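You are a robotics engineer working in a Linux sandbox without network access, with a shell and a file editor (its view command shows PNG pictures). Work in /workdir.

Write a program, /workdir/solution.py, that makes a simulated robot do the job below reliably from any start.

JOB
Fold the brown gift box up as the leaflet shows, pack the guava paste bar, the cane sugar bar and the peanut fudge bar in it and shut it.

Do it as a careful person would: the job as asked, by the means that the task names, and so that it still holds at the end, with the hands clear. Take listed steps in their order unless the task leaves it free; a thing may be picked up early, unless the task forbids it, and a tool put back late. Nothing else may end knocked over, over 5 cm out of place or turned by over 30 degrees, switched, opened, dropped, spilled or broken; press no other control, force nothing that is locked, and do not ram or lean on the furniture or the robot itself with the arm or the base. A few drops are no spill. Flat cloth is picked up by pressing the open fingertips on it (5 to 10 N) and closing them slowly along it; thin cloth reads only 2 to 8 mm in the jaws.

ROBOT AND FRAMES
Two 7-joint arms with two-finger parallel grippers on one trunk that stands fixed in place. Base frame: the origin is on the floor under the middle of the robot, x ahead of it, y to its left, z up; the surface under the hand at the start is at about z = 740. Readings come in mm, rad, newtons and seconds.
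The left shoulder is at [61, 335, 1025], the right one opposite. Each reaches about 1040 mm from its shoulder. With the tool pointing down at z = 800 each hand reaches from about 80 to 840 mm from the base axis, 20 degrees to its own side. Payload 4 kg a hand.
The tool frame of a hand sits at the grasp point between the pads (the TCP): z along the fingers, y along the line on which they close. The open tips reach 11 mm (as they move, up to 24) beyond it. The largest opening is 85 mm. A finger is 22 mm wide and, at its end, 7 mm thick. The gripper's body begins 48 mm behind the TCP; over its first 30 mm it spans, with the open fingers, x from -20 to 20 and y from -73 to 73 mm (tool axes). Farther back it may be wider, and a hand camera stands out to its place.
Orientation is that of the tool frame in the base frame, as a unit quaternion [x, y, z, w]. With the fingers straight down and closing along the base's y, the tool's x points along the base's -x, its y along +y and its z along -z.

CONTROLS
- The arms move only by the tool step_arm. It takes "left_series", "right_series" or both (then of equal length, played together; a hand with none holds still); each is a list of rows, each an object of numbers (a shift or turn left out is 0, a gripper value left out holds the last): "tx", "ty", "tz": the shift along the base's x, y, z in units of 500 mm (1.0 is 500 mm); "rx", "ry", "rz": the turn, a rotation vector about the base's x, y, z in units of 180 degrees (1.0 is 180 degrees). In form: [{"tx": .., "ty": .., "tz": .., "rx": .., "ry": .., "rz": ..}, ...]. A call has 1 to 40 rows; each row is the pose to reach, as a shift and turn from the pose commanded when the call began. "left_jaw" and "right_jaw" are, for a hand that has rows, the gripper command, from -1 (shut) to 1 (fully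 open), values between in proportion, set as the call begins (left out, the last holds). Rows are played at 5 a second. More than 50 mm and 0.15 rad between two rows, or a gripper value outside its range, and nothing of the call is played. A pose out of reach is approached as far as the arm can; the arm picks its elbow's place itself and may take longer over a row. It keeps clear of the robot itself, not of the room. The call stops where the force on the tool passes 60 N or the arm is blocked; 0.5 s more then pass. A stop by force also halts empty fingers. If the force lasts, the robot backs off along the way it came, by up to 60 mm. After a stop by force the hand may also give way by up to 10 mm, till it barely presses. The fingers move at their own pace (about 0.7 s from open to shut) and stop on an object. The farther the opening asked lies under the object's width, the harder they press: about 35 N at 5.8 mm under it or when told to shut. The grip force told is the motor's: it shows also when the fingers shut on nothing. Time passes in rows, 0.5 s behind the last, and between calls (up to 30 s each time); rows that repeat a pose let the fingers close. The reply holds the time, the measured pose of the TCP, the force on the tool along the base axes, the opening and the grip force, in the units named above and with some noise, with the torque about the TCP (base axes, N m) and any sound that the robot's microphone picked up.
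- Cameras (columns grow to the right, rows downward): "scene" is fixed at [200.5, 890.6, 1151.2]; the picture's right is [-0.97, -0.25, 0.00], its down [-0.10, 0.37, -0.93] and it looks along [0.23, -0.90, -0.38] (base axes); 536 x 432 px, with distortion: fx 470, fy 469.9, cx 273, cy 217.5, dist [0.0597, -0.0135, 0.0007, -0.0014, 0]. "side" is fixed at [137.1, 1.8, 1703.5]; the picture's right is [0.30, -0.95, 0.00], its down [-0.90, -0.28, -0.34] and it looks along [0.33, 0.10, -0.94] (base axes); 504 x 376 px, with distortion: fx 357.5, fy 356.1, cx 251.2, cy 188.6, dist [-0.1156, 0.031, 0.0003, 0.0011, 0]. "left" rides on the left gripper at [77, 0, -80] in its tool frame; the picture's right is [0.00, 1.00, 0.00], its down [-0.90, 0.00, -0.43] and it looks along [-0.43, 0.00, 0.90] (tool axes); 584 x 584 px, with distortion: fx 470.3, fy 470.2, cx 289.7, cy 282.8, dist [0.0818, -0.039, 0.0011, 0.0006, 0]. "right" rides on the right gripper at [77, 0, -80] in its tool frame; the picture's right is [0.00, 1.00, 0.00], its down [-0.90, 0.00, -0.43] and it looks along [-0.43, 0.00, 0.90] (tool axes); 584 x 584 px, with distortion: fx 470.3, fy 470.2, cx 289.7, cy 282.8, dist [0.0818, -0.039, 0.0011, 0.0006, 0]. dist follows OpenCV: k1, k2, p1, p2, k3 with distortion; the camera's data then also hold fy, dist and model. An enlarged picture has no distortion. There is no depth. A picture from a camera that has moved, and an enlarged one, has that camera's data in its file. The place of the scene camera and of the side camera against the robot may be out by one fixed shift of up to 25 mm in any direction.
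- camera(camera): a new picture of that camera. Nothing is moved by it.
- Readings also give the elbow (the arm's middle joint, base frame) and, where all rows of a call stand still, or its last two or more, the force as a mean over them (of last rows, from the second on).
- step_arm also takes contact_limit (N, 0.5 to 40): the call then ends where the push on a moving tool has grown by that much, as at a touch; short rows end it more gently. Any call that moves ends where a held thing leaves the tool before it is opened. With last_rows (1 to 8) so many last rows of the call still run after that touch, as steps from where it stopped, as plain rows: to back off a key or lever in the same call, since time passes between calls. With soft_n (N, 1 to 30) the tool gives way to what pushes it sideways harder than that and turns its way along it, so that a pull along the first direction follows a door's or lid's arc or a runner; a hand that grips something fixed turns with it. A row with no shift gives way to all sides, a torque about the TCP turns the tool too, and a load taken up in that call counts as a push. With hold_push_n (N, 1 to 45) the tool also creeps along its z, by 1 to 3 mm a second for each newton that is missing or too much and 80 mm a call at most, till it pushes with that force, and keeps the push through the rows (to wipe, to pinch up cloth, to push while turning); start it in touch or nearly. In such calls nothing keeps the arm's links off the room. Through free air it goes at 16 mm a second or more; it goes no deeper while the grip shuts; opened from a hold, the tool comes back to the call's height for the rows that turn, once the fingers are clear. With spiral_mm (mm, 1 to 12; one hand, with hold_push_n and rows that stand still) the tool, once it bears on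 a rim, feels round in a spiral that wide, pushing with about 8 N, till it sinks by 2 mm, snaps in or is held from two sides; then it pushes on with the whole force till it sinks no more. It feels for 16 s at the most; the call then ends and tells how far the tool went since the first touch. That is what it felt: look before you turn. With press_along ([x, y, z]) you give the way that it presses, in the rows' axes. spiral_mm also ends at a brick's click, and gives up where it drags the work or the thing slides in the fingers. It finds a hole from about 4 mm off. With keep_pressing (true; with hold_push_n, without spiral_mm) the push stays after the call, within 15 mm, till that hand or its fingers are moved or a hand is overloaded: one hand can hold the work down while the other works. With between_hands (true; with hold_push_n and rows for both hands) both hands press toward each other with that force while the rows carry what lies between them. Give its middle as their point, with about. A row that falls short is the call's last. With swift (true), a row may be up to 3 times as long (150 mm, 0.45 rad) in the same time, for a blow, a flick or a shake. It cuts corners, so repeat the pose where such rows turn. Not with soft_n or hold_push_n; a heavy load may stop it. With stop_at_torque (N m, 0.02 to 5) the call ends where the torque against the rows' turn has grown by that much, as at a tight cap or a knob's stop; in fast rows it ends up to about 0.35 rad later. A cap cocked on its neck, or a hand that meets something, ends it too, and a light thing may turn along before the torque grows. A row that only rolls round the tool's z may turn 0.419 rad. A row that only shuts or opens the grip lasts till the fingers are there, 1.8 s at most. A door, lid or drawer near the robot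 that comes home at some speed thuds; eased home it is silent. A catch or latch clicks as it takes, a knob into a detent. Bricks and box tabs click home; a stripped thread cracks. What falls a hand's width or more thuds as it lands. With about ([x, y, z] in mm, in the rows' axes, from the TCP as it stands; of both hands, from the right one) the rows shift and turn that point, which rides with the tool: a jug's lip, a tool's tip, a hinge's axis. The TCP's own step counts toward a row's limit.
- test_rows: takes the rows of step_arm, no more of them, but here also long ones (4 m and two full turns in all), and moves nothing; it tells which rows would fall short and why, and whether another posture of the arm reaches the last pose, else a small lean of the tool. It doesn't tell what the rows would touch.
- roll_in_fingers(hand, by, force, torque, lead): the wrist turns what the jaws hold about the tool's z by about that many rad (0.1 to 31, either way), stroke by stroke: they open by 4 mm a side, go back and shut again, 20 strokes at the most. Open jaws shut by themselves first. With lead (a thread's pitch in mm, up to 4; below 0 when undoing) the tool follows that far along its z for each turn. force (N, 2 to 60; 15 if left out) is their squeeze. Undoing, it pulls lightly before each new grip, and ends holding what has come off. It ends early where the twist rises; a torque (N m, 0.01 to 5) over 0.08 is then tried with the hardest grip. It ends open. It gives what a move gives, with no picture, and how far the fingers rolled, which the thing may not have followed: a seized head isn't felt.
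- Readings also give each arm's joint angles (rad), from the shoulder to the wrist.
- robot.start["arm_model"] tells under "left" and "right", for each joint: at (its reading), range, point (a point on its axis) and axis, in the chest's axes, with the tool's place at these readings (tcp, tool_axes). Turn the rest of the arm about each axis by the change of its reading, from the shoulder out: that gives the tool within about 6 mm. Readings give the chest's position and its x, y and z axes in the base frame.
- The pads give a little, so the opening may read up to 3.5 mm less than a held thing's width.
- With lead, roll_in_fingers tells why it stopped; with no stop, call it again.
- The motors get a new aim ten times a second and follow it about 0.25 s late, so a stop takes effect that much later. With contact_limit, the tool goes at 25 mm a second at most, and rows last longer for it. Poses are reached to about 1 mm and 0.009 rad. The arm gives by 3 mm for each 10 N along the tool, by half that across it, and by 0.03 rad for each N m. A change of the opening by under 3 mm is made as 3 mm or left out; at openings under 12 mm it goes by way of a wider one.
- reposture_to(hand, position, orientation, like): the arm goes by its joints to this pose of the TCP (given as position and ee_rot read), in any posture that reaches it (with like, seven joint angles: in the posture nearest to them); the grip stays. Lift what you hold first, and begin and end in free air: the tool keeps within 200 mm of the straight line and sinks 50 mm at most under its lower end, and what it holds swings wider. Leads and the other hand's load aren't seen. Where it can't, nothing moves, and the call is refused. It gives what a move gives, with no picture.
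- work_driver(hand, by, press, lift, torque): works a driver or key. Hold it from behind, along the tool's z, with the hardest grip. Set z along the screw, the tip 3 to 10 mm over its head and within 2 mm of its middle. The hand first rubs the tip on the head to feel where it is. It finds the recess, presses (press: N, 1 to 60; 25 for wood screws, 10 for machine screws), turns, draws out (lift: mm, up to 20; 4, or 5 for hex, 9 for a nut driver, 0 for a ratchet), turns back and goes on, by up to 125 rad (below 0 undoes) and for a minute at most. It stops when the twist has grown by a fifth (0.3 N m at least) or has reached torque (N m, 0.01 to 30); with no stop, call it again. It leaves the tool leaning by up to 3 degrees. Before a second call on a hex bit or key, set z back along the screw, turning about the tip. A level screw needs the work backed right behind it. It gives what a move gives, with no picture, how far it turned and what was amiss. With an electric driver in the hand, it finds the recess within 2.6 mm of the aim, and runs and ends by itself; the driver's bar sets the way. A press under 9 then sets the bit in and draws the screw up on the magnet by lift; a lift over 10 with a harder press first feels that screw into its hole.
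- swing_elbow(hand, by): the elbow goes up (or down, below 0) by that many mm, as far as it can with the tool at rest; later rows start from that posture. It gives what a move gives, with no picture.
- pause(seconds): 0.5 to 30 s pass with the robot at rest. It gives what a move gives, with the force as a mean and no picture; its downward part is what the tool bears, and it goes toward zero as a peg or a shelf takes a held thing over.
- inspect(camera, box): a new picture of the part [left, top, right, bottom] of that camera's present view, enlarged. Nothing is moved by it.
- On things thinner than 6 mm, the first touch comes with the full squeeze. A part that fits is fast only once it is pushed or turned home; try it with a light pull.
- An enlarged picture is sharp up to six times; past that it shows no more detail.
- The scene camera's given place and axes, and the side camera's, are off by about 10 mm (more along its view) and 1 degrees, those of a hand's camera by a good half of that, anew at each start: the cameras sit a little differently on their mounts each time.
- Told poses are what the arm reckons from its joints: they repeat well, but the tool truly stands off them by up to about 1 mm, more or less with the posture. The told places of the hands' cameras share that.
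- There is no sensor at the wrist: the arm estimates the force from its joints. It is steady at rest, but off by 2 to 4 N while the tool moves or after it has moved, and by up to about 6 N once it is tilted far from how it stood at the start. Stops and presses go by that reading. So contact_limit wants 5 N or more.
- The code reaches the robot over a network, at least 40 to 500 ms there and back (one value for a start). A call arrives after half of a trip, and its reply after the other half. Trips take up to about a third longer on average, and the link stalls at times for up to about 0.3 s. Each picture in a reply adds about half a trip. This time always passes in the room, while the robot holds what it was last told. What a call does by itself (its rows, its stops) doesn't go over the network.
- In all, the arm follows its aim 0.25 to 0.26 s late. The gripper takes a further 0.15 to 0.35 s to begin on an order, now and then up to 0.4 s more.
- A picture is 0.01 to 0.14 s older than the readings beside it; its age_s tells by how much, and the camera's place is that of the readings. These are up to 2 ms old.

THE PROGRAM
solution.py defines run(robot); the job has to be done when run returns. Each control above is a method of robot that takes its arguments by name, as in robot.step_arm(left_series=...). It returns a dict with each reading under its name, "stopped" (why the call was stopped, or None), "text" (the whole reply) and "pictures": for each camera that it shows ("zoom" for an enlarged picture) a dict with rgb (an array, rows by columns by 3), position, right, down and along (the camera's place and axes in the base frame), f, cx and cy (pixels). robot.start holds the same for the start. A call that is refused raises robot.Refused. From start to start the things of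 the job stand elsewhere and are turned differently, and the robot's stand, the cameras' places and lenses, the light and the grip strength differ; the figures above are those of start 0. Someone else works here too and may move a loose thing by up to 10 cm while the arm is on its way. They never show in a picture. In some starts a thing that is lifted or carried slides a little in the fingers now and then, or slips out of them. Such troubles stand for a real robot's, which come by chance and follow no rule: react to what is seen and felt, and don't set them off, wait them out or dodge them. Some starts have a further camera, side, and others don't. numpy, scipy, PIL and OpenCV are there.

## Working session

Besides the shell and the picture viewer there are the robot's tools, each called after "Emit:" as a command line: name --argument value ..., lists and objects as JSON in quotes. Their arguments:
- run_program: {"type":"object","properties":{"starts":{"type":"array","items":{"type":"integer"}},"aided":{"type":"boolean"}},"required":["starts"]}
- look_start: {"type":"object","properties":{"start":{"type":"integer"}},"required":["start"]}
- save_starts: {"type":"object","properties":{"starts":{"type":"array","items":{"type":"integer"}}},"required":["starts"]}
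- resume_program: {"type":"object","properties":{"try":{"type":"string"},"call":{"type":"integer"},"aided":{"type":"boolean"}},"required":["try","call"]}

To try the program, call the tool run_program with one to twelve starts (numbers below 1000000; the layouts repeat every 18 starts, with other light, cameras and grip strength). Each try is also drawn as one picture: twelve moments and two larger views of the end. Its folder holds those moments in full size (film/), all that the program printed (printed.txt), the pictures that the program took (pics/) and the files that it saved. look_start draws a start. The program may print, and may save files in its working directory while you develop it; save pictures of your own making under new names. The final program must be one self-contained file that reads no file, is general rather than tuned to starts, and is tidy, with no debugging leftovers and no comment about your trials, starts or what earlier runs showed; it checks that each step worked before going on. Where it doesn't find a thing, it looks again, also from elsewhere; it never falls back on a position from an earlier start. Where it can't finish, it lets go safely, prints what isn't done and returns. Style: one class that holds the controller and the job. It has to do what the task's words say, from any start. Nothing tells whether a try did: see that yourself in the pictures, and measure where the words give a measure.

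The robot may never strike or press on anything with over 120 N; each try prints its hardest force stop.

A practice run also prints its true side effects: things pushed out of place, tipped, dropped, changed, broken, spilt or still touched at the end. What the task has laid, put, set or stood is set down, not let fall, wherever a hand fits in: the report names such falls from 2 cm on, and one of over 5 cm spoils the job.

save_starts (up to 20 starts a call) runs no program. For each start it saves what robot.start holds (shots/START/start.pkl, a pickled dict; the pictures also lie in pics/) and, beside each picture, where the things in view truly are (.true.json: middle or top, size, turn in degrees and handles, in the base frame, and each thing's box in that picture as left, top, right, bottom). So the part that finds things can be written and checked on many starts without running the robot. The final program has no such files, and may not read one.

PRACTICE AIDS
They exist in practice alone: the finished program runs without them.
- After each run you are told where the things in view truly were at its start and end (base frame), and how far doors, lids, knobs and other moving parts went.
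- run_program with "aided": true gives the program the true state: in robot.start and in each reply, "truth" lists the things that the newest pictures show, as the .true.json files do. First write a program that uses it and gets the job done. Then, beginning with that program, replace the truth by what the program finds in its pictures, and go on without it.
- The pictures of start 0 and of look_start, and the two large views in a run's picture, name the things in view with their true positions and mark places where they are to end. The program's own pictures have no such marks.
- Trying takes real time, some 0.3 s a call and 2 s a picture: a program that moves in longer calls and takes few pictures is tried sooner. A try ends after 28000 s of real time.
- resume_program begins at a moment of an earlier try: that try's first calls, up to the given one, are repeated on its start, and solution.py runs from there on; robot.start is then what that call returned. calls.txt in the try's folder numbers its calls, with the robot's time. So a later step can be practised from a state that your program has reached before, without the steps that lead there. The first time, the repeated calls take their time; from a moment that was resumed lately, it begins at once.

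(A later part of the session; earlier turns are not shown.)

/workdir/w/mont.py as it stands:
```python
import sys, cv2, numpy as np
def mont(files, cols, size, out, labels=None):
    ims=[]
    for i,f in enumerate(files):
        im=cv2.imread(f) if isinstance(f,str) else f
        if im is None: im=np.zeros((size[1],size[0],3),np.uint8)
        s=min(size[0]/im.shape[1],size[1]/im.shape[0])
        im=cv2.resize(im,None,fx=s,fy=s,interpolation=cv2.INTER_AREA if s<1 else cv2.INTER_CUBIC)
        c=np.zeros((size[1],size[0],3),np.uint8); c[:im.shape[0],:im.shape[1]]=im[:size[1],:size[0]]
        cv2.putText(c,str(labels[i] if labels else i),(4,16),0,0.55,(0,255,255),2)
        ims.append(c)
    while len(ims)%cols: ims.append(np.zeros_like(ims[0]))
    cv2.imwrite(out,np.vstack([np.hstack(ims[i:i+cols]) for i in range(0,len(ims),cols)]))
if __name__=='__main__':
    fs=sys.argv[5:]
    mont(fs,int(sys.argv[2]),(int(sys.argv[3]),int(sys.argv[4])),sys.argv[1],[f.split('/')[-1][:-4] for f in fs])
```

```bash
cd /workdir; sed -n 860,1400p w/core.py
```

```text
        rot = pointing_down(SIDE[hand] * ((SIDE[hand] * bar[2] - 50) % 180 + 50))
        return vec(*bar[:2], TABLE_Z + height) - rot @ BAR_GRIP, rot

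    def pick_up(self, name):
        """Take a bar with a grip too light to dent it, and tell which hand has it."""
        for _ in range(5):
            bar = self.bars[name]
            hand = "left" if bar[1] > 0 else "right"
            self.travel(hand, self.over_bar(hand, bar, 40), 130, jaw=85)
            if not self.find_bar(name, [self.snap(hand)]):
                self.seek_bar(name)
            elif apart(bar, self.bars[name]) < 15 and abs(sin(bar[2] - self.bars[name][2])) < 0.2:
                break
            else:
                self.stand_by(hand)
        else:
            raise Trouble("the %s does not lie still" % name)
        bar = self.bars[name]
        self.move(hand, self.over_bar(hand, bar, 40), self.over_bar(hand, bar, 28), jaw=60)
        require(not self.move(hand, self.over_bar(hand, bar, 5), contact_limit=6, step=5), "the fingers came down on something")
        for squeeze in BARS[name][3] * vec(1, 1.25, 1.5):
            self.shift(hand, 0, jaw=BAR_SIZE[1] - squeeze, rest=5)
            self.mark("grip %.1f %.1f" % (squeeze, self.state[hand + "_gripper_force"]), hand)
            if self.state[hand + "_gripper_force"] > 2.8:
                self.laden = hand
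                self.shift(hand, UP * 22)
                self.mark("bar %.1f" % self.state[hand + "_gripper_force"], hand)
                self.check_load()
                return hand
            self.grip(hand, 60)
        raise Trouble("the %s is not between the fingers" % name)

    def put_down(self, hand, pose):
        self.check_load()
        self.mark("carried", hand)
        self.move(hand, pose, contact_limit=6, step=4)
        self.mark("down", hand)
        self.laden = None
        self.grip(hand, 46)

    def leeway(self, name, spots):
        """How far a bar at these spots is from being in the way of the work."""
        x, y, _ = self.flat_place
        middles = [self.point(BLANK_MIDDLE), self.turning_spot, vec(x, y, 0), vec(self.folding_place[0], 0, 0)]
        busy = [(spot, BLANK_RADIUS + 55) for a, b in zip(middles, middles[1:]) for spot in np.linspace(a, b, 5)]
        busy += [((x, y + along), 110) for along in (-370, -290, 270)] + [((self.folding_place[0], along), 130) for along in (-300, 300)]
        busy += [(bar, 110) for other, bar in self.bars.items() if other != name and spots.ndim > 1]
        return np.min([apart(spots, spot) - radius for spot, radius in busy], axis=0)

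    def clear_table(self):
        """Move aside the bars that lie where the blank or the hands will go."""
        for name in BARS:
            if self.leeway(name, self.bars[name]) > -10:
                continue
            hand = self.pick_up(name)
            leeway = np.min([self.leeway(name, CHART), self.rim - 70, self.room - 130, 590 - apart(CHART, shoulder(hand))], axis=0)
            spot = CHART.reshape(-1, 3)[np.argmin(apart(CHART, self.bars[name]) - 20 * np.minimum(leeway, 10))]
            rot = self.aim[hand][1]
            self.move(hand, (spot + UP * 27 - rot @ BAR_GRIP, rot), step=25)
            self.put_down(hand, (spot + UP * 3.5 - rot @ BAR_GRIP, rot))
            self.bars[name] = vec(*spot[:2], self.bars[name][2])
            self.let_go(hand)
            self.stand_by(hand)

    def pack(self, name):
        """Lay a bar across the box; near a wall the hand leans away from it."""
        def over(x, z, lean=0):
            return self.tool((x, 2, z), BAR_GRIP, FRONT, lean, (-np.sign(x) or 1, 0))

        hand, x = self.pick_up(name), BARS[name][2]
        beside, lean = -200 * SIDE[hand], abs(x) / 3
        self.move(hand, over(1.3 * beside, 27), over(beside, 27), over(beside, 80), over(x / 2, 80), over(x, 58, lean), over(x, 20, lean), step=30)
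        self.put_down(hand, over(x, 4, lean))
        self.move(hand, over(x, 60, lean), over(x / 2, 90), over(beside, 110), step=30)
        self.observe()

    # ---------------------------------------------------------------- shutting

    def at_tuck(self, hand, bend=0, above=22, back=0):
        return self.tool((-20 * SIDE[hand], 59 + back, 175), fingertips(0) + vec(0, 0, above), (-SIDE[hand], 0), bend, FRONT)

    def pinch_tuck(self, hand):
        self.travel(hand, self.at_tuck(hand, above=80), 320, jaw=50)
        self.confirm_box(hand)
        self.pinch(hand, self.at_tuck(hand))

    def release_tuck(self, hand, bend=0):
        self.grip(hand, 40)
        self.move(hand, self.at_tuck(hand, bend, 80), step=25)

    def fold_wing(self, hand):
        side = -SIDE[hand]

        def finger(x, y):
            return self.tool((x * side, y, 128), fingertips(0), FRONT, 50, (side, 0))

        def on_wing(angle):
            return finger(87 + 40 * cos(angle), 57 - 40 * sin(angle) + 12 * np.clip(3 * cos(angle), -1, 1))

        self.pinch_tuck(OTHER[hand])
        self.travel(hand, finger(190, 90), 250, jaw=0)
        self.move(hand, on_wing(-30), step=25)
        self.move(hand, *[on_wing(a) for a in np.linspace(-10, 162, 18)], step=12)
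        self.wait(14)
        self.mark("wing", hand)
        self.move(hand, *[on_wing(a) for a in (140, 120, 100, 80)], finger(190, 10), step=20)
        self.mark("released", hand)
        self.stand_by(hand)
        self.release_tuck(OTHER[hand])
        self.observe({hand + " wing": 94})
        require(self.bends[hand + " wing"] > 85, "the wing does not stay folded")

    def across_tuck(self, hand, tip, lean, opening, finger):
        """The jaws along the box's depth, with the tip of the front (-1) or rear (1) finger at (y, z)."""
        return self.tool((0, *tip), fingertips(opening) + vec(0, SIDE[hand] * finger * opening / 2, 0), (-SIDE[hand], 0), lean, FRONT)

    def shut_lid(self):
        hand = "right"

        def on_tuck(angle):
            tip = 58 - 46 * sin(angle) + 7 * np.clip(1.5 * cos(angle - 25), 0, 1), 176 + 46 * cos(angle)
            return self.across_tuck(hand, tip, -15 * min(1, angle / 80), 60, -1)

        def on_lid(angle, lean):
            tip = 57 - 75 * sin(angle) + cos(angle), 65 + 75 * cos(angle) + sin(angle)
            return self.across_tuck(hand, tip, lean, 38, 1)

        self.take_box(hand, self.shutting_place)
        self.release_box(hand)
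        self.observe()
        self.hold("left", (-97, 0), (-1, 0), 260, force=12, lean=22, height=60)
        self.pinch_tuck(hand)
        self.move(hand, *[self.at_tuck(hand, bend, back=bend / 10) for bend in range(10, 101, 10)], swing=0.1)
        self.wait(14)
        self.mark("tuck", hand)
        self.move(hand, *[self.at_tuck(hand, bend) for bend in (90, 80, 70)], swing=0.1)
        self.mark("tuck", hand)
        self.release_tuck(hand, 70)
        self.mark("released", hand)
        self.move(hand, self.at_tuck(hand, 30, 90), self.across_tuck(hand, (40, 245), 0, 60, -1), on_tuck(35), jaw=60)
        self.move(hand, *[on_tuck(a) for a in range(50, 81, 10)], step=10)
        self.mark("comb", hand)
        self.move(hand, *[on_tuck(a) for a in range(90, 111, 10)], step=10)
        self.mark("comb", hand)
        self.move(hand, on_lid(0, -15), jaw=38, step=4, rest=2)
        self.mark("vee", hand)
        for angles in ((8, 16, 24), (32, 40, 48), (56,), (64,)):
            self.move(hand, *[on_lid(a, max(a - 32, -15)) for a in angles], step=10)
            self.mark("lid", hand)
        for a, lean in ((70, 18), (78, 5), (86, 0)):
            self.move(hand, on_lid(a, lean), step=10)
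            self.mark("lid", hand)
        self.let_go(hand)
        self.mark("free", hand)
        self.move(hand, self.tool((15, -40, 84), fingertips(0), (1, 0)), jaw=0, rest=2)
        self.touch_down(hand, 26)
        self.mark("home", hand)
        self.shift(hand, -UP * 2, rest=10)
        self.mark("home", hand)
        self.let_go(hand)
        self.mark("free", hand)
        self.let_go("left")
        self.observe({"lid": 90, "tuck": 88})
        require(self.bends["lid"] > 84, "the lid does not stay shut")

    # ---------------------------------------------------------------- the job

    def withdraw(self):
        """Let go of everything gently and take the hands away."""
        for hand in HANDS:
            self.settle(hand)
            if self.laden == hand:
                self.touch_down(hand, self.pose(hand)[0][2] - TABLE_Z - BAR_GRIP[2] - 3)
                self.laden = None
            self.grip(hand, self.opening(hand) + 20)
            self.shift(hand, -30 * self.pose(hand)[1][:, 2] + 30 * UP)
            self.stand_by(hand)

    def steps(self):
        steps = [("find the things", self.survey, ()),
                 ("raise the front wall", self.raise_front_wall, ()),
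                 ("lift the tuck flap", self.lift_tuck, ()),
                 ("lift the lid", self.lift_lid, ()),
                 ("raise the back wall", self.raise_back_wall, ())]
        for task, step in (("fold the %s ears", self.fold_ears), ("raise the %s side", self.crease_side), ("lock the %s side", self.fold_side)):
            steps += [(task % hand, step, (hand,)) for hand in ("right", "left")]
        steps += [("pack the " + name, self.pack, (name,)) for name in BARS]
        steps += [("fold the %s wing" % hand, self.fold_wing, (hand,)) for hand in ("right", "left")]
        return steps + [("shut the lid", self.shut_lid, ())]

    def attempt(self, step, arguments, again):
        try:
            if again and self.flat_place is not None:
                self.observe()
            step(*arguments)
            return True
        except (Trouble, self.robot.Refused) as trouble:
            print("Trouble:", trouble)
        with suppress(Trouble, self.robot.Refused):
            self.withdraw()
        return False

    def work(self):
        steps = self.steps()
        for number, (task, step, arguments) in enumerate(steps):
            if not any(self.attempt(step, arguments, again) for again in range(TRIES)):
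                print("Not done:", ", ".join(task for task, _, _ in steps[number:]))
                return
        print("The box is folded, packed and shut.")
```

```bash
cd /workdir; cat w/dev.py; cat w/mk3.py; cat w/pk.py; ls; ls runs 2>/dev/null | tail -20
```

```text
import json,pickle,base64,zlib
KEEP=('mount','box','bends','bars','rim','room','turning_spot','flat_place','folding_place','shutting_place')
def short(n): return ''.join(w[0] for w in n.split()) if n not in('lid','tuck') else n
def tname(n): return n.replace('brown gift box ','').replace('tuck flap','tuck').replace('lid wing','wing')
class Dev(GiftBoxPacker):
    first=0; last=99; n0=0
    def __init__(s,robot):
        super().__init__(robot); s.n=s.n0; s.T={}; s.snd=[]; s.shown={}; s.pic=0; s.note(robot.start)
    def say(s,*a,loud=False):
        t=' '.join(map(str,a)).replace(', ',',')
        with open('marks.txt','a') as f: f.write(t+'\n')
        if loud: print(t)
    def note(s,r):
        for t in r.get('truth') or []: s.T[tname(t['name'])]=dict(t,at=s.n)
    def call(s,name,**k):
        try: r=super().call(name,**k)
        except s.robot.Refused as e: s.say('[%d] REFUSED'%s.n,name,str(e)[:200],loud=True); raise
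        s.n+=1; s.note(r)
        ex=[l for l in r.get('text','').split('\n') if not l.startswith(('left_','right_','chest','time','left joints','right joints'))]
        s.snd+=[l[:90] for l in ex if 'leant' in l or 'heard' in l.lower()]
        if r.get('stopped') and 'contact_limit' not in k: s.snd.append('STOP '+r['stopped'][:60])
        if 'out of reach' in r.get('text',''): s.say('REACH',s.n,ex,[r[h+'_joint angles'] for h in HANDS],loud=True)
        with open('log.jsonl','a') as f: f.write(json.dumps(dict(n=s.n,name=name,k=k,r={a:b for a,b in r.items() if a not in('pictures','text')},extra=ex))+'\n')
        return r
    def snap(s,hand):
        v=super().snap(hand); v['n']=s.n; return v
    def ang(s):
        out=[]
        for n,v in sorted(s.T.items()):
            if 'now' in v and abs(v['now']-s.shown.get(n,0))>=1:
                s.shown[n]=v['now']; out.append('%s=%.0f'%(short(n),v['now'])+('' if v['at']>=s.n-2 else '?'))
        return ' '.join(out)
    def mark(s,tag,hand=None):
        t='[%d] %s'%(s.n,tag); b=s.T.get('brown gift box')
        if hand: t+=' %s f%s o%.0f'%(s.local(hand,vec(*CORNER)).round().astype(int).tolist(),(s.axes().T@s.force(hand)).round().astype(int).tolist(),s.opening(hand))
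        if b and b['at']==s.n and hand:
            d=s.axes().T@(vec(*b['centre'])-s.point((0,0,1))); t+=' box%+.0f%+.0f%+.0f/%+.0f'%(*d,(b['yaw']-s.box[2]+180)%360-180)+(' t%d'%b['tilt'] if b['tilt'] else '')
        if s.laden and s.held in s.T and s.T[s.held]['at']==s.n:
            b=s.T[s.held]; p,R=s.pose(s.laden); t+=' held%s t%d'%((R.T@(vec(*b['centre'])-p)).round().astype(int).tolist(),b['tilt'])
        s.say(t,s.ang(),*s.snd,loud=any('leant' in x or 'thud' in x for x in s.snd)); s.snd=[]
    held=None
    def pick_up(s,name): s.held=name; return super().pick_up(name)
    def find_bar(s,name,views):
        ok=super().find_bar(name,views); b=s.T.get(name)
        if ok and b: s.say('     err %+.1f %+.1f %+.1f'%(*(s.bars[name][:2]-b['centre'][:2]),(s.bars[name][2]-b['yaw']+90)%180-90))
        return ok
    def measure(s,views,changed):
        before=(s.box.copy(),dict(s.bends),list(changed)); ok=super().measure(views,changed); b=s.T.get('brown gift box')
        true={n:s.T[n]['now'] for n in s.bends if n in s.T}
        with open('measures.pkl','ab') as f: pickle.dump(dict(n=[v['n'] for v in views],before=before,mount=s.mount,true=true,box=b and [*b['centre'][:2],b['yaw']],at={n:v['at'] for n,v in s.T.items()}),f)
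        if ok and b:
            d=s.axes().T@(s.point((0,0,1))-vec(*b['centre']))
            s.say('     at',s.box.round().tolist(),'err %+.1f %+.1f %+.1f'%(*d[:2],(s.box[2]-b['yaw']+180)%360-180),*['%s %.0f/%.0f'%(short(n),s.bends[n],true[n]) for n in true if n in changed or abs(s.bends[n]-true[n])>4])
        return ok
    def steps(s): return super().steps()[s.first:s.last+1]
    def attempt(s,step,arguments,again):
        i=[(f,a) for _,f,a in super().steps()].index((step,arguments)); s.say('== %d %s %s call %d t%.0f'%(i,step.__name__,' '.join(arguments),s.n,s.state['time']))
        if not again: pickle.dump((s.n,{k:getattr(s,k) for k in KEEP}),open('state%d.pkl'%i,'wb'))
        ok=super().attempt(step,arguments,again)
        if not ok: s.mark('FAILED'); print('step',i,'call',s.n)
        return ok
    def report(s):
        s.say('END',' '.join('%s=%.0f'%(short(n),v['now']) for n,v in sorted(s.T.items()) if 'now' in v),*['%s%s'%(n[:4],(s.axes().T@(vec(*s.T[n]['centre'])-s.point((0,0,0)))).round().astype(int).tolist()) for n in BARS if n in s.T],loud=True)
def run(robot):
    s=Dev(robot)
    if STATE: s.__dict__.update(pickle.loads(zlib.decompress(base64.b64decode(STATE))))
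    s.work(); s.report()
STATE=None
"""mk3.py [last] | mk3.py RUN_start first [last] [extra.py]: build dev solution.py (with saved state for resuming)"""
import sys,pickle,base64,zlib,glob,py_compile
a=sys.argv[1:]; src=open('/workdir/w/core.py').read()+open('/workdir/w/dev.py').read()
ex=[x for x in a if x.endswith('.py')]; a=[x for x in a if x not in ex]
if len(a)>=2:
    d=glob.glob('/workdir/runs/'+a[0]+'*')[0]; n,st=pickle.load(open(d+'/state%s.pkl'%a[1].split(':')[0],'rb'))
    src+='STATE=%r\nDev.first=%s; Dev.n0=%d\n'%(base64.b64encode(zlib.compress(pickle.dumps(st))).decode(),a[1].split(':')[-1],n); print('resume',d.split('/')[-1],'call',n); a=a[2:]
if a: src+='Dev.last=%s\n'%a[0]
for x in ex: src+=open(x).read()
open('/workdir/solution.py','w').write(src); py_compile.compile('/workdir/solution.py',doraise=True)
import json,sys,glob
d=glob.glob('/workdir/runs/'+sys.argv[1].replace('_','_start'))[0]; a,b=int(sys.argv[2]),int(sys.argv[3]); h=sys.argv[4]; key=sys.argv[5]
for e in map(json.loads,open(d+'/log.jsonl')):
    if a<=e['n']<=b:
        r=e['r']; T=[t for t in r.get('truth') or [] if key in t['name'] or t['name']=='brown gift box']
        print(e['n'],e['name'][:5],len(e['k'].get(h+'_series',[])),r.get('time'),r.get(h+'_position'),r.get(h+'_opening'),r.get(h+'_gripper_force'),(r.get('stopped') or '')[:70],[x[:40] for x in e['extra'] if 'heard' in x],*[(t['name'][:4],*map(int,t['centre']),int(t['yaw']),int(t['tilt'])) for t in T])
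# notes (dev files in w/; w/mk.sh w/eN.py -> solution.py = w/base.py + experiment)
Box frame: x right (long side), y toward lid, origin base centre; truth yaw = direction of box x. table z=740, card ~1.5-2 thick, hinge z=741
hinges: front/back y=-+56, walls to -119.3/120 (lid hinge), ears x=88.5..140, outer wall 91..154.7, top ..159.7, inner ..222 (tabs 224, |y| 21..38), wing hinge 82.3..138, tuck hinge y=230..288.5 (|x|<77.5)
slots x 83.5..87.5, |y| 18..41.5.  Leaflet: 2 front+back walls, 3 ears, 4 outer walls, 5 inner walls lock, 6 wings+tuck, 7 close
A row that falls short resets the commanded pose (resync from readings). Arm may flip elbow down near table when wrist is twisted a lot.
Wrist range: BOTH hands yaw +35..-315 (about +Z from start orientation; left near centre only to about +5). Beyond that the elbow flips down (bad).
__pycache__
pics
runs
shots
solution.py
start0
w
045_start912
045_start913
045_start914
045_start915
045_start916
045_start917
046_start907
046_start909
046_start912
046_start916
047_start918
047_start919
047_start920
047_start923
048_start923
049_start919
049_start921
049_start922
049_start924
049_start926
```

```bash
cd /workdir; cp w/core.py w/core_v6.py; grep -n "== 1[1-4]" -A14 runs/049_start924/marks.txt | cut -c1-170 | head -90; cat w/ms.py
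```

```text
129:== 11 pack guava paste bar call 383 t1037
130-[385] bar guava paste bar [351.0,415.7,116.5] 0.83 
131-     err +1.0 +0.7 -0.5
132-[388] grip 7.3 4.0 [-418,-82,3] f[1,-1,0] o35 box+0+1+0/+0 
133-[389] bar 4.5 [-419,-82,25] f[1,-1,-2] o35 box+0+1+0/+0 held[-6,0,18] t0 
134-[390] carried [48,7,18] f[0,0,-1] o35 box+0+1+0/+0 held[-6,0,19] t16 
135-[391] down [48,7,7] f[0,0,-1] o35 box+0+1+0/+0 held[-7,0,17] t11 
136-[402] fit 0.95 
137-     at [430.0,1.0,-90.0] err +1.4 -0.6 -0.1 lwt 93/89 lbe 95/90 rwt 93/88 rbe 95/90
138:== 12 pack cane sugar bar call 402 t1088
139-[404] bar cane sugar bar [590.0,335.2,127.9] 0.84 
140-     err +1.0 +1.2 -0.1
141-[407] grip 2.0 3.3 [-339,156,3] f[0,-1,1] o40 box-1+1+0/+0 
142-[408] bar 3.4 [-339,156,25] f[1,0,-2] o40 box-1+1+0/+0 held[-6,-1,18] t0 
143-[416] FAILED  STOP stopped in row 24 (left hand): the held thing left the tool;
144:== 12 pack cane sugar bar call 416 t1126
145-[424] fit 0.96 
146-     at [430.0,0.0,-90.0] err +1.5 -0.5 -0.1 lbe 95/90 rwt 93/88 rbe 95/90
147-[426] bar cane sugar bar [0.0,-800.0,0.0] 0.00 
148-[437] bar cane sugar bar [431.5,204.1,-1.6] 0.69 
149-     err -0.5 +3.1 -0.6
150-[439] bar cane sugar bar [431.8,202.5,-1.0] 0.91 
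151-     err -0.2 +1.5 +0.0
152-[442] grip 2.0 3.4 [-202,-5,3] f[1,-1,2] o40 box-2+1+0/+0 
153-[443] bar 3.2 [-202,-4,25] f[1,-1,-2] o40 box-2+1+0/+0 held[-5,0,19] t0 
154-[444] carried [-48,6,18] f[1,0,0] o40 box+140-39+0/+24 held[-5,0,19] t16 bw=90 lw=2 lid=2
155-[445] down [-47,7,17] f[1,-1,1] o40 box+141-38+0/+24 held[-6,0,19] t15 
156-[456] fit 0.00 
157-[456] fit 0.95 
158-     at [391.0,-140.0,-66.0] err -0.3 +0.1 -0.3 lbe 95/90 rwt 93/88 rbe 95/90
159:== 13 pack peanut fudge bar call 456 t1233
160-[458] bar peanut fudge bar [425.5,-440.9,75.6] 0.58 
161-     err +0.5 -0.9 +0.6
162-[461] grip 2.6 3.1 [293,-92,4] f[0,-2,1] o40 box+0-0+0/+0 
163-[462] bar 4.3 [292,-92,26] f[-1,-2,-1] o39 box+0-0+0/+0 held[-5,1,19] t1 
164-[463] carried [-1,7,18] f[0,-2,0] o39 box+0-0+0/+0 held[-7,0,19] t0 
165-[464] down [-1,8,17] f[0,-3,1] o39 box+0-0+0/+0 held[-6,1,19] t0 
166-[475] fit 0.95 
167-     at [391.0,-140.0,-66.0] err +0.1 -0.6 -0.5 lbe 95/90 rwt 93/88 rbe 95/90
168:== 14 fold_wing right call 475 t1286
169-[477] confirm 24531 23935 
170-[479] pinched 1.9 [-10,59,197] f[0,-2,1] o2 box-1+1+0/+0 lid=-2 tuck=1
171-[484] wing [49,43,127] f[-1,-3,-2] o0 box-0+3+0/+0 lid=-0 rw=157
172-[485] released [190,21,128] f[-1,0,-4] o0 box-1+3+0/+0 rw=94 tuck=0
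173-[498] fit 0.95 
174-     at [394.0,-139.0,-67.0] err +0.5 -1.0 -0.5 lbe 95/90 rwt 93/88 rbe 95/90 rw 95/94
175-== 15 fold_wing left call 498 t1365
176-[500] confirm 3894 3795 
177-[502] pinched 1.9 [9,59,197] f[-2,-1,-1] o2 box-0+1+0/+1 
178-[507] wing [-49,44,127] f[1,-1,-2] o0 box-0+1+0/+1 lw=159 tuck=1
179-REACH 508 ['left hand out of reach,approached as far as the arm can: row 7 (row 7: joint 4,7 at its end (1 is at the shoulder); short by 21.0 mm and 0.035 rad)'] [[-0
180-[515] FAILED lw=95
181-== 15 fold_wing left call 515 t1427
182-[523] fit 0.89 
"""measure records with their pictures"""
from off import *
def records(d):
    d=glob.glob('/workdir/runs/'+d.replace('_','_start')+'*')[0] if not d.startswith('/') else d
    log=[json.loads(l) for l in open(d+'/log.jsonl')]; cams=[e['n'] for e in log if e['name']=='camera']
    fs=[f for f in sorted(glob.glob(d+'/pics/*.png')) if not f.split('/')[-1].startswith('000')]
    assert len(fs)==len(cams),(len(fs),len(cams))
    F=dict(zip(cams,fs)); out=[]
    with open(d+'/measures.pkl','rb') as f:
        while True:
            try: r=pickle.load(f)
            except EOFError: break
            if out and out[-1]['n']==r['n']: continue
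            r['files']=[F[n] for n in r['n']]; r['run']=d; out.append(r)
    return out
def vs(r):
    out=[]
    for f in r['files']: p=load(f); out.append(dict(read_picture(p),hand=f[:-4].split('_')[-1],rgb=p['rgb'],file=f))
    return out
def true_state(r):
    s=Off(); s.mount=r['mount']; s.box=vec(*r['box']); s.bends.update(r['true']); return s
if __name__=='__main__':
    ims=[];lab=[]
    for a in sys.argv[1:]:
        d,n=a.split(':'); r=[r for r in records(d) if r['n'][-1]>=int(n)-3][0]; s=true_state(r)
        for v in vs(r): ims+=[s.overlay(v),s.overlay(v,key='card')]; lab+=[a,'']
    mont(ims,4,(440,440),'/tmp/m.png',lab)
```

```bash
cd /workdir; grep -n "== 12" -A10 runs/049_start919/marks.txt | cut -c1-170 | head -50; cat w/t6.py; cat w/mock.py | head -120
```

```text
139:== 12 pack cane sugar bar call 396 t1133
140-[398] bar cane sugar bar [549.4,375.5,-0.7] 0.85 
141-     err +2.4 +0.5 +0.3
142-[401] grip 2.0 17.4 [-373,115,4] f[0,1,-1] o40 box+1-2+0/-0 
143-[402] bar 17.2 [-373,115,26] f[-1,-1,-2] o40 box+1-2+0/-0 held[-9,0,20] t0 
144-[410] FAILED  STOP stopped in row 31 (left hand): the held thing left the tool;
145:== 12 pack cane sugar bar call 410 t1170
146-[418] fit 0.98 
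147-     at [431.0,1.0,-90.0] err -0.7 +1.7 +0.2
148-[420] bar cane sugar bar [0.0,-800.0,0.0] 0.00 
149-[431] bar cane sugar bar [435.3,131.5,1.4] 0.84 
150-     err +0.3 +0.5 +0.4
151-[433] bar cane sugar bar [476.6,137.7,112.4] 0.15 liw=83 lwt=97 lid=2 tuck=-0
152-[444] bar cane sugar bar [435.6,129.3,0.8] 0.66 lid=1
153-[454] bar cane sugar bar [480.0,140.0,70.0] 0.00 
154-[460] FAILED 
155:== 12 pack cane sugar bar call 460 t1295
156-[468] fit 0.95 
157-     at [432.0,7.0,-89.0] err -0.4 +1.7 +0.3 lwt 92/97 liw 91/83
158-[470] bar cane sugar bar [459.9,131.6,1.3] 0.31 
159-[481] bar cane sugar bar [435.5,129.0,0.8] 0.60 
160-[491] bar cane sugar bar [491.8,141.3,68.7] 0.01 
161-[497] FAILED 
162-END bw=89 fw=90 lbe=90 lfe=90 liw=83 low=90 lwt=97 lw=0 lid=1 rbe=90 rfe=90 riw=91 row=90 rwt=88 rw=0 tuck=-0 guav[49,2,11] cane[-123,6,8] pean[287,188,8]
import sys; sys.path.insert(0,'/workdir/w')
from off import *; from mock import *
class P(GiftBoxPacker):
    def mark(s,*a): pass
    def snap(s,h): return None
    def measure(s,v,c): return True
    def confirm_box(s,h): pass
    def find_bar(s,n,v): return True
    def touch_down(s,*a): super().touch_down(*a); return True
    def move(s,h,*p,**k):
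        if k.get('contact_limit') in (6,10): k.pop('contact_limit')
        return super().move(h,*p,**k)
    def call(s,c,**k):
        r=super().call(c,**k); s.clicked=True; return r
    def drag(s,st): super().drag(st); print('  drag to',s.box.round(),end='')
    def put_down(s,h,p): super().put_down(h,p); print('  put',p[0][:2].round(),end='')
for a in sys.argv[2:]:
    d=sorted(glob.glob('/workdir/runs/04[45]_start%s'%a))[-1]; V=views(d)[2:]; o=Off(); o.box,o.mount=pickle.load(open(d+'/cal.pkl','rb')); o.chart(V); o.plan()
    m=Mock(); p=P(m); p.__dict__.update({k:v for k,v in o.__dict__.items() if k!='last'}); T=truth(int(a)); p.bars={n:vec(*T[n]['centre'][:2],T[n]['yaw']) for n in BARS}
    p.box[2]=p.box[2]%360-360
    for h in HANDS: p.stand_by(h)
    print(a,p.flat_place,end='')
    m.tag='layout'; p.lay_out(12)
    if sys.argv[1]=='all':
      for t,f,args in p.steps()[1:]:
        m.tag=t
        if t=='lock the right side': p.bends['back wall']=80
        f(*args)
    print(); print(m.summary(True))
"""kinematic stand-in for the robot: min-norm IK, records margins"""
import sys,json; sys.path.insert(0,'/workdir/w')
from kin import *
HANDS=('left','right')
QS={'left':[-0.127,0.159,0.016,1.641,-0.007,1.34,-1.422],'right':[-0.19,0.162,-0.059,1.635,0.009,1.342,-1.443]}
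class Mock:
    class Refused(Exception): pass
    def __init__(s,start=12):
        s.A,st=arms(start); s.q={h:np.array(QS[h]) for h in HANDS}; s.open={h:85 for h in HANDS}; s.log=[]; s.tag=''; s.t=0
        s.start=dict(s.reply(),pictures={})
    def reply(s,stopped=None):
        r=dict(stopped=stopped,text='',time=s.t)
        for h in HANDS:
            p,R,P,_=s.A[h].fk(s.q[h]); r.update({h+'_position':p,h+'_ee_rot':Rot.from_matrix(R).as_quat(),h+'_wrist_force':[0,0,0],h+'_opening':s.open[h],h+'_gripper_force':4,h+'_joint angles':s.q[h],h+'_elbow':P[3]})
        return r
    def rec(s,hs):
        c=clear(s.A,s.q['left'],s.q['right'])
        for h in hs:
            a=s.A[h]; q=s.q[h]; p,R,P,_=a.fk(q); m=np.minimum(q-a.lim[:,0],a.lim[:,1]-q)
            s.log.append(dict(tag=s.tag,h=h,margin=m.min(),j=int(m.argmin())+1,elbow=P[3][2],wrist=P[5],clear=c[0],armclear=next(x for x in c if x[1] in('upper','fore','wrist') and x[2] in('upper','fore','wrist')),q=q.copy(),P=P,p=p,R=R))
    def step_arm(s,**k):
        hs=[h for h in HANDS if h+'_series' in k]; base={h:s.A[h].fk(s.q[h])[:2] for h in hs}; n=len(k[hs[0]+'_series'])
        if 'contact_limit' in k: n=max(1,int(n*0.55))
        for h in hs:
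            if h+'_jaw' in k: s.open[h]=max(2,(k[h+'_jaw']+1)*42.5)
        for i in range(n):
            for h in hs:
                r=k[h+'_series'][i]; p=base[h][0]+500*np.array([r['tx'],r['ty'],r['tz']]); R=Rot.from_rotvec(np.pi*np.array([r['rx'],r['ry'],r['rz']])).as_matrix()@base[h][1]
                p0,R0=s.A[h].fk(s.q[h])[:2]
                s.q[h]=s.A[h].ik(s.q[h],(p+p0)/2,Rot.from_rotvec(Rot.from_matrix(R@R0.T).as_rotvec()/2).as_matrix()@R0,it=1); s.q[h]=s.A[h].ik(s.q[h],p,R,it=2)
            if i%2==0 or i==n-1: s.rec(hs)
        s.t+=n*0.2+0.5
        return s.reply('touch' if 'contact_limit' in k else None)
    def pause(s,seconds): s.t+=seconds; return s.reply()
    def reposture_to(s,hand,position,orientation,like):
        a=s.A[hand]; R=Rot.from_quat(orientation).as_matrix(); best=None
        for j7 in (-2.5,-1.2,0,1.2,2.5):
            q=np.array(like,float); q[6]=j7; q=a.ik(q,np.array(position,float),R,it=25,pull=np.r_[like[:6],q[6]],gain=0.0)
            for _ in range(15): q=a.ik(q,np.array(position,float),R,it=1,pull=np.array(like,float),gain=0.3)
            q=a.ik(q,np.array(position,float),R,it=4)
            if (q>a.lim[:,0]).all() and (q<a.lim[:,1]).all() and (best is None or np.linalg.norm(q-like)<np.linalg.norm(best-like)): best=q
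        s.q[hand]=best; s.t+=3; return s.reply()
    def swing_elbow(s,hand,by):
        a=s.A[hand]; q=s.q[hand]; p,R,P,_=a.fk(q); goal=P[3][2]+by
        for _ in range(200):
            J=a.jac(q)[2]; n=np.linalg.svd(J)[2][-1]; z=a.fk(q)[2][3][2]
            if abs(z-goal)<3: break
            c=[a.ik(q+sg*0.02*n,p,R,it=2) for sg in (1,-1)]; e=[abs(a.fk(x)[2][3][2]-goal) for x in c]
            if min(e)>=abs(z-goal): break
            q=c[int(np.argmin(e))]
        s.q[hand]=q; s.rec([hand]); return s.reply()
    def summary(s,by_tag=False):
        out=[]
        for tag in (list(dict.fromkeys(l['tag'] for l in s.log)) if by_tag else [None]):
            L=[l for l in s.log if tag is None or l['tag']==tag]
            m=min(L,key=lambda l:l['margin']); c=min(L,key=lambda l:l['clear']); ac=min(L,key=lambda l:l['armclear']); w=min(L,key=lambda l:l['wrist'][0] if abs(l['wrist'][1])<250 else 999)
            out.append('%s margin %.2f(%s%d) elbow %.0f clear %s arms %s wristX %.0f..%.0f'%(tag or '',m['margin'],m['h'][0],m['j'],min(l['elbow'] for l in L),c['clear'],ac['armclear'][0],w['wrist'][0],max(l['wrist'][0] for l in L)))
        return '\n'.join(out)
```

```bash
cd /workdir/w; python3 pk.py 049_924 403 446 left sugar | cut -c1-230; cat off.py; python3 ms.py 049_924:402 049_921:450
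```

```text
403 step_ 21 1093.3 [592.1, 330.4, 801.5] 85.1 0.1  [] ('brow', 431, 2, 741, -90, 0) ('cane', 589, 334, 748, -52, 0)
404 camer 0 None None None None  [] ('brow', 431, 2, 741, -90, 0) ('cane', 589, 334, 748, -52, 0)
405 step_ 2 1094.5 [593.5, 330.7, 789.7] 60.4 0.0  [] ('brow', 431, 2, 741, -90, 0) ('cane', 589, 334, 748, -52, 0)
406 step_ 5 1096.1 [593.8, 331.1, 767.3] 60.4 0.1  [] ('brow', 431, 2, 741, -90, 0) ('cane', 589, 334, 748, -52, 0)
407 step_ 6 1102.7 [593.9, 331.1, 767.3] 39.9 3.3  [] ('brow', 431, 2, 741, -90, 0) ('cane', 590, 336, 749, -52, 0)
408 step_ 1 1103.5 [593.4, 330.7, 789.2] 39.9 3.4  [] ('brow', 431, 2, 741, -90, 0) ('cane', 590, 336, 771, -52, 0)
409 step_ 31 1108.6 [427.2, 142.5, 841.9] 38.4 0.1 stopped in row 24 (left hand): the held thing left the tool; the comma [] ('brow', 431, 2, 741, -90, 0) ('cane', 432, 201, 748, 179, 0)
410 step_ 1 1109.8 [427.1, 142.3, 841.8] 58.5 0.0  [] ('brow', 431, 2, 741, -90, 0) ('cane', 432, 201, 748, 179, 0)
411 step_ 2 1110.9 [426.9, 142.2, 901.8] 58.5 0.0  [] ('brow', 431, 2, 741, -90, 0) ('cane', 432, 201, 748, 179, 0)
412 step_ 4 1112.5 [426.6, 142.7, 1040.5] 58.5 0.1  [] ('brow', 431, 2, 741, -90, 0) ('cane', 432, 201, 748, 179, 0)
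413 repos 0 1123.2 [429.7, 420.3, 1059.7] 58.5 0.1  [] ('brow', 431, 2, 741, -90, 0) ('cane', 432, 201, 748, 179, 0)
414 step_ 0 1124.0 [429.8, 420.2, 1059.6] 58.5 0.0  [] ('brow', 431, 2, 741, -90, 0) ('cane', 432, 201, 748, 179, 0)
415 step_ 0 1125.0 [429.7, 420.2, 1059.7] 58.5 0.1  [] ('brow', 431, 2, 741, -90, 0) ('cane', 432, 201, 748, 179, 0)
416 repos 0 1126.3 [429.7, 420.2, 1059.6] 58.5 0.1  [] ('brow', 431, 2, 741, -90, 0) ('cane', 432, 201, 748, 179, 0)
417 repos 0 1127.1 [429.7, 420.2, 1059.7] 58.5 0.0  [] ('brow', 431, 2, 741, -90, 0) ('cane', 432, 201, 748, 179, 0)
418 repos 0 1128.0 [429.7, 420.2, 1059.6] 58.5 0.1  [] ('brow', 431, 2, 741, -90, 0) ('cane', 432, 201, 748, 179, 0)
419 step_ 10 1130.6 [433.6, 95.2, 1070.4] 85.1 0.0  [] ('brow', 431, 2, 741, -90, 0) ('cane', 432, 201, 748, 179, 0)
420 camer 0 None None None None  [] ('brow', 431, 2, 741, -90, 0) ('cane', 432, 201, 748, 179, 0)
421 repos 0 1134.1 [430.3, 420.4, 1060.0] 85.1 0.1  [] ('brow', 431, 2, 741, -90, 0) ('cane', 432, 201, 748, 179, 0)
422 step_ 0 1136.7 [430.4, 420.1, 1059.9] 85.1 0.1  [] ('brow', 431, 2, 741, -90, 0) ('cane', 432, 201, 748, 179, 0)
423 camer 0 None None None None  [] ('brow', 431, 2, 741, -90, 0) ('cane', 432, 201, 748, 179, 0)
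424 repos 0 1140.1 [430.5, 420.0, 1059.8] 85.1 0.0  [] ('brow', 431, 2, 741, -90, 0) ('cane', 432, 201, 748, 179, 0)
425 step_ 21 1145.6 [593.4, 329.7, 802.2] 85.1 0.0  [] ('brow', 431, 2, 741, -90, 0) ('cane', 432, 201, 748, 179, 0)
426 camer 0 None None None None  [] ('brow', 431, 2, 741, -90, 0) ('cane', 432, 201, 748, 179, 0)
427 step_ 6 1148.3 [594.1, 330.2, 1038.6] 85.1 0.0  [] ('brow', 431, 2, 741, -90, 0) ('cane', 432, 201, 748, 179, 0)
428 repos 0 1155.1 [430.1, 420.1, 1059.0] 85.1 0.1  [] ('brow', 431, 2, 741, -90, 0) ('cane', 432, 201, 748, 179, 0)
429 step_ 5 1156.7 [399.8, 394.9, 1140.2] 85.1 0.1  [] ('brow', 431, 2, 741, -90, 0) ('cane', 432, 201, 748, 179, 0)
430 camer 0 None None None None  [] ('brow', 431, 2, 741, -90, 0) ('cane', 432, 201, 748, 179, 0)
431 step_ 8 1159.8 [620.2, 369.1, 1081.3] 85.1 0.1  [] ('brow', 431, 2, 741, -90, 0) ('cane', 432, 201, 748, 179, 0)
432 camer 0 None None None None  [] ('brow', 431, 2, 741, -90, 0) ('cane', 432, 201, 748, 179, 0)
433 step_ 25 1165.6 [429.7, 415.2, 1141.2] 85.1 0.0  [] ('brow', 431, 2, 741, -90, 0) ('cane', 432, 201, 748, 179, 0)
434 camer 0 None None None None  [] ('brow', 431, 2, 741, -90, 0) ('cane', 432, 201, 748, 179, 0)
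435 step_ 9 1168.1 [638.5, 362.8, 1080.8] 85.1 0.0  [] ('brow', 431, 2, 741, -90, 0) ('cane', 432, 201, 748, 179, 0)
436 camer 0 None None None None  [] ('brow', 431, 2, 741, -90, 0) ('cane', 432, 201, 748, 179, 0)
437 repos 0 1179.7 [430.1, 420.1, 1060.5] 85.1 0.0  [] ('brow', 431, 2, 741, -90, 0) ('cane', 432, 201, 748, 179, 0)
438 step_ 15 1183.3 [436.9, 204.3, 802.1] 85.1 0.0  [] ('brow', 431, 2, 741, -90, 0) ('cane', 432, 201, 748, 179, 0)
439 camer 0 None None None None  [] ('brow', 431, 2, 741, -90, 0) ('cane', 432, 201, 748, 179, 0)
440 step_ 2 1185.0 [437.5, 202.6, 789.9] 60.4 0.1  [] ('brow', 431, 2, 741, -90, 0) ('cane', 432, 201, 748, 179, 0)
441 step_ 5 1186.6 [437.4, 202.7, 767.0] 60.4 0.0  [] ('brow', 431, 2, 741, -90, 0) ('cane', 432, 201, 748, 179, 0)
442 step_ 6 1193.2 [437.4, 202.7, 767.2] 39.9 3.4  [] ('brow', 431, 2, 741, -90, 0) ('cane', 432, 203, 749, 179, 0)
443 step_ 1 1194.0 [437.5, 202.5, 788.9] 39.9 3.2  [] ('brow', 431, 2, 741, -90, 0) ('cane', 432, 203, 770, 179, 0)
444 step_ 38 1202.2 [425.8, 41.9, 781.1] 39.9 3.2  [] ('brow', 391, -139, 741, -66, 0) ('cane', 431, 47, 763, 0, 16)
445 step_ 5 1203.3 [426.1, 41.1, 780.4] 39.9 3.4 stopped in row 3 (left hand): the force on the tool changed by as much [] ('brow', 392, -140, 741, -66, 0) ('cane', 432, 46, 762, 0, 15)
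446 step_ 1 1204.5 [426.8, 42.3, 780.3] 46.0 0.0  [] ('brow', 391, -140, 741, -66, 0) ('cane', 432, 48, 748, 1, 0)
import sys,glob,json,pickle,time; sys.path.insert(0,'/workdir/w')
from core import *
from vis import load
from mont import mont
def truth(i):
    T={}
    for f in glob.glob(f'/workdir/shots/{i%18}/pics/*.true.json')+glob.glob(f'/workdir/shots/{900+i%18}/pics/*.true.json'):
        for t in json.load(open(f))['things']: T[t['name']]=t
    return T
def views(d):
    out=[]
    for f in sorted(glob.glob(d+'/pics/*.png')):
        h=f[:-4].split('_')[-1]
        if h in HANDS: p=load(f); out.append(dict(read_picture(p),hand=h,rgb=p['rgb'],file=f))
    return out
class Off(GiftBoxPacker):
    def __init__(s):
        s.mount={h:np.zeros(6) for h in HANDS}; s.box=vec(0,0,0); s.bends=dict.fromkeys(list(PANELS)[1:],0.0); s.bars={}
    def mark(s,t,h=None): s.last=t
    def overlay(s,v,faces=None,place=None,key=None):
        im=cv2.undistort(v['rgb'][:,:,::-1].copy(),v['lens'],vec(*load(v['file'])['dist'])) if key is None else cv2.cvtColor(((v[key]+1)*110).astype(np.uint8),cv2.COLOR_GRAY2BGR)
        for f in (faces or card_faces(s.bends)[1::2]): cv2.polylines(im,[np.round(s.pixels(v,placed(f,s.box if place is None else place))*16).astype(np.int32)],True,(0,0,255),1,cv2.LINE_AA,4)
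        return im
```

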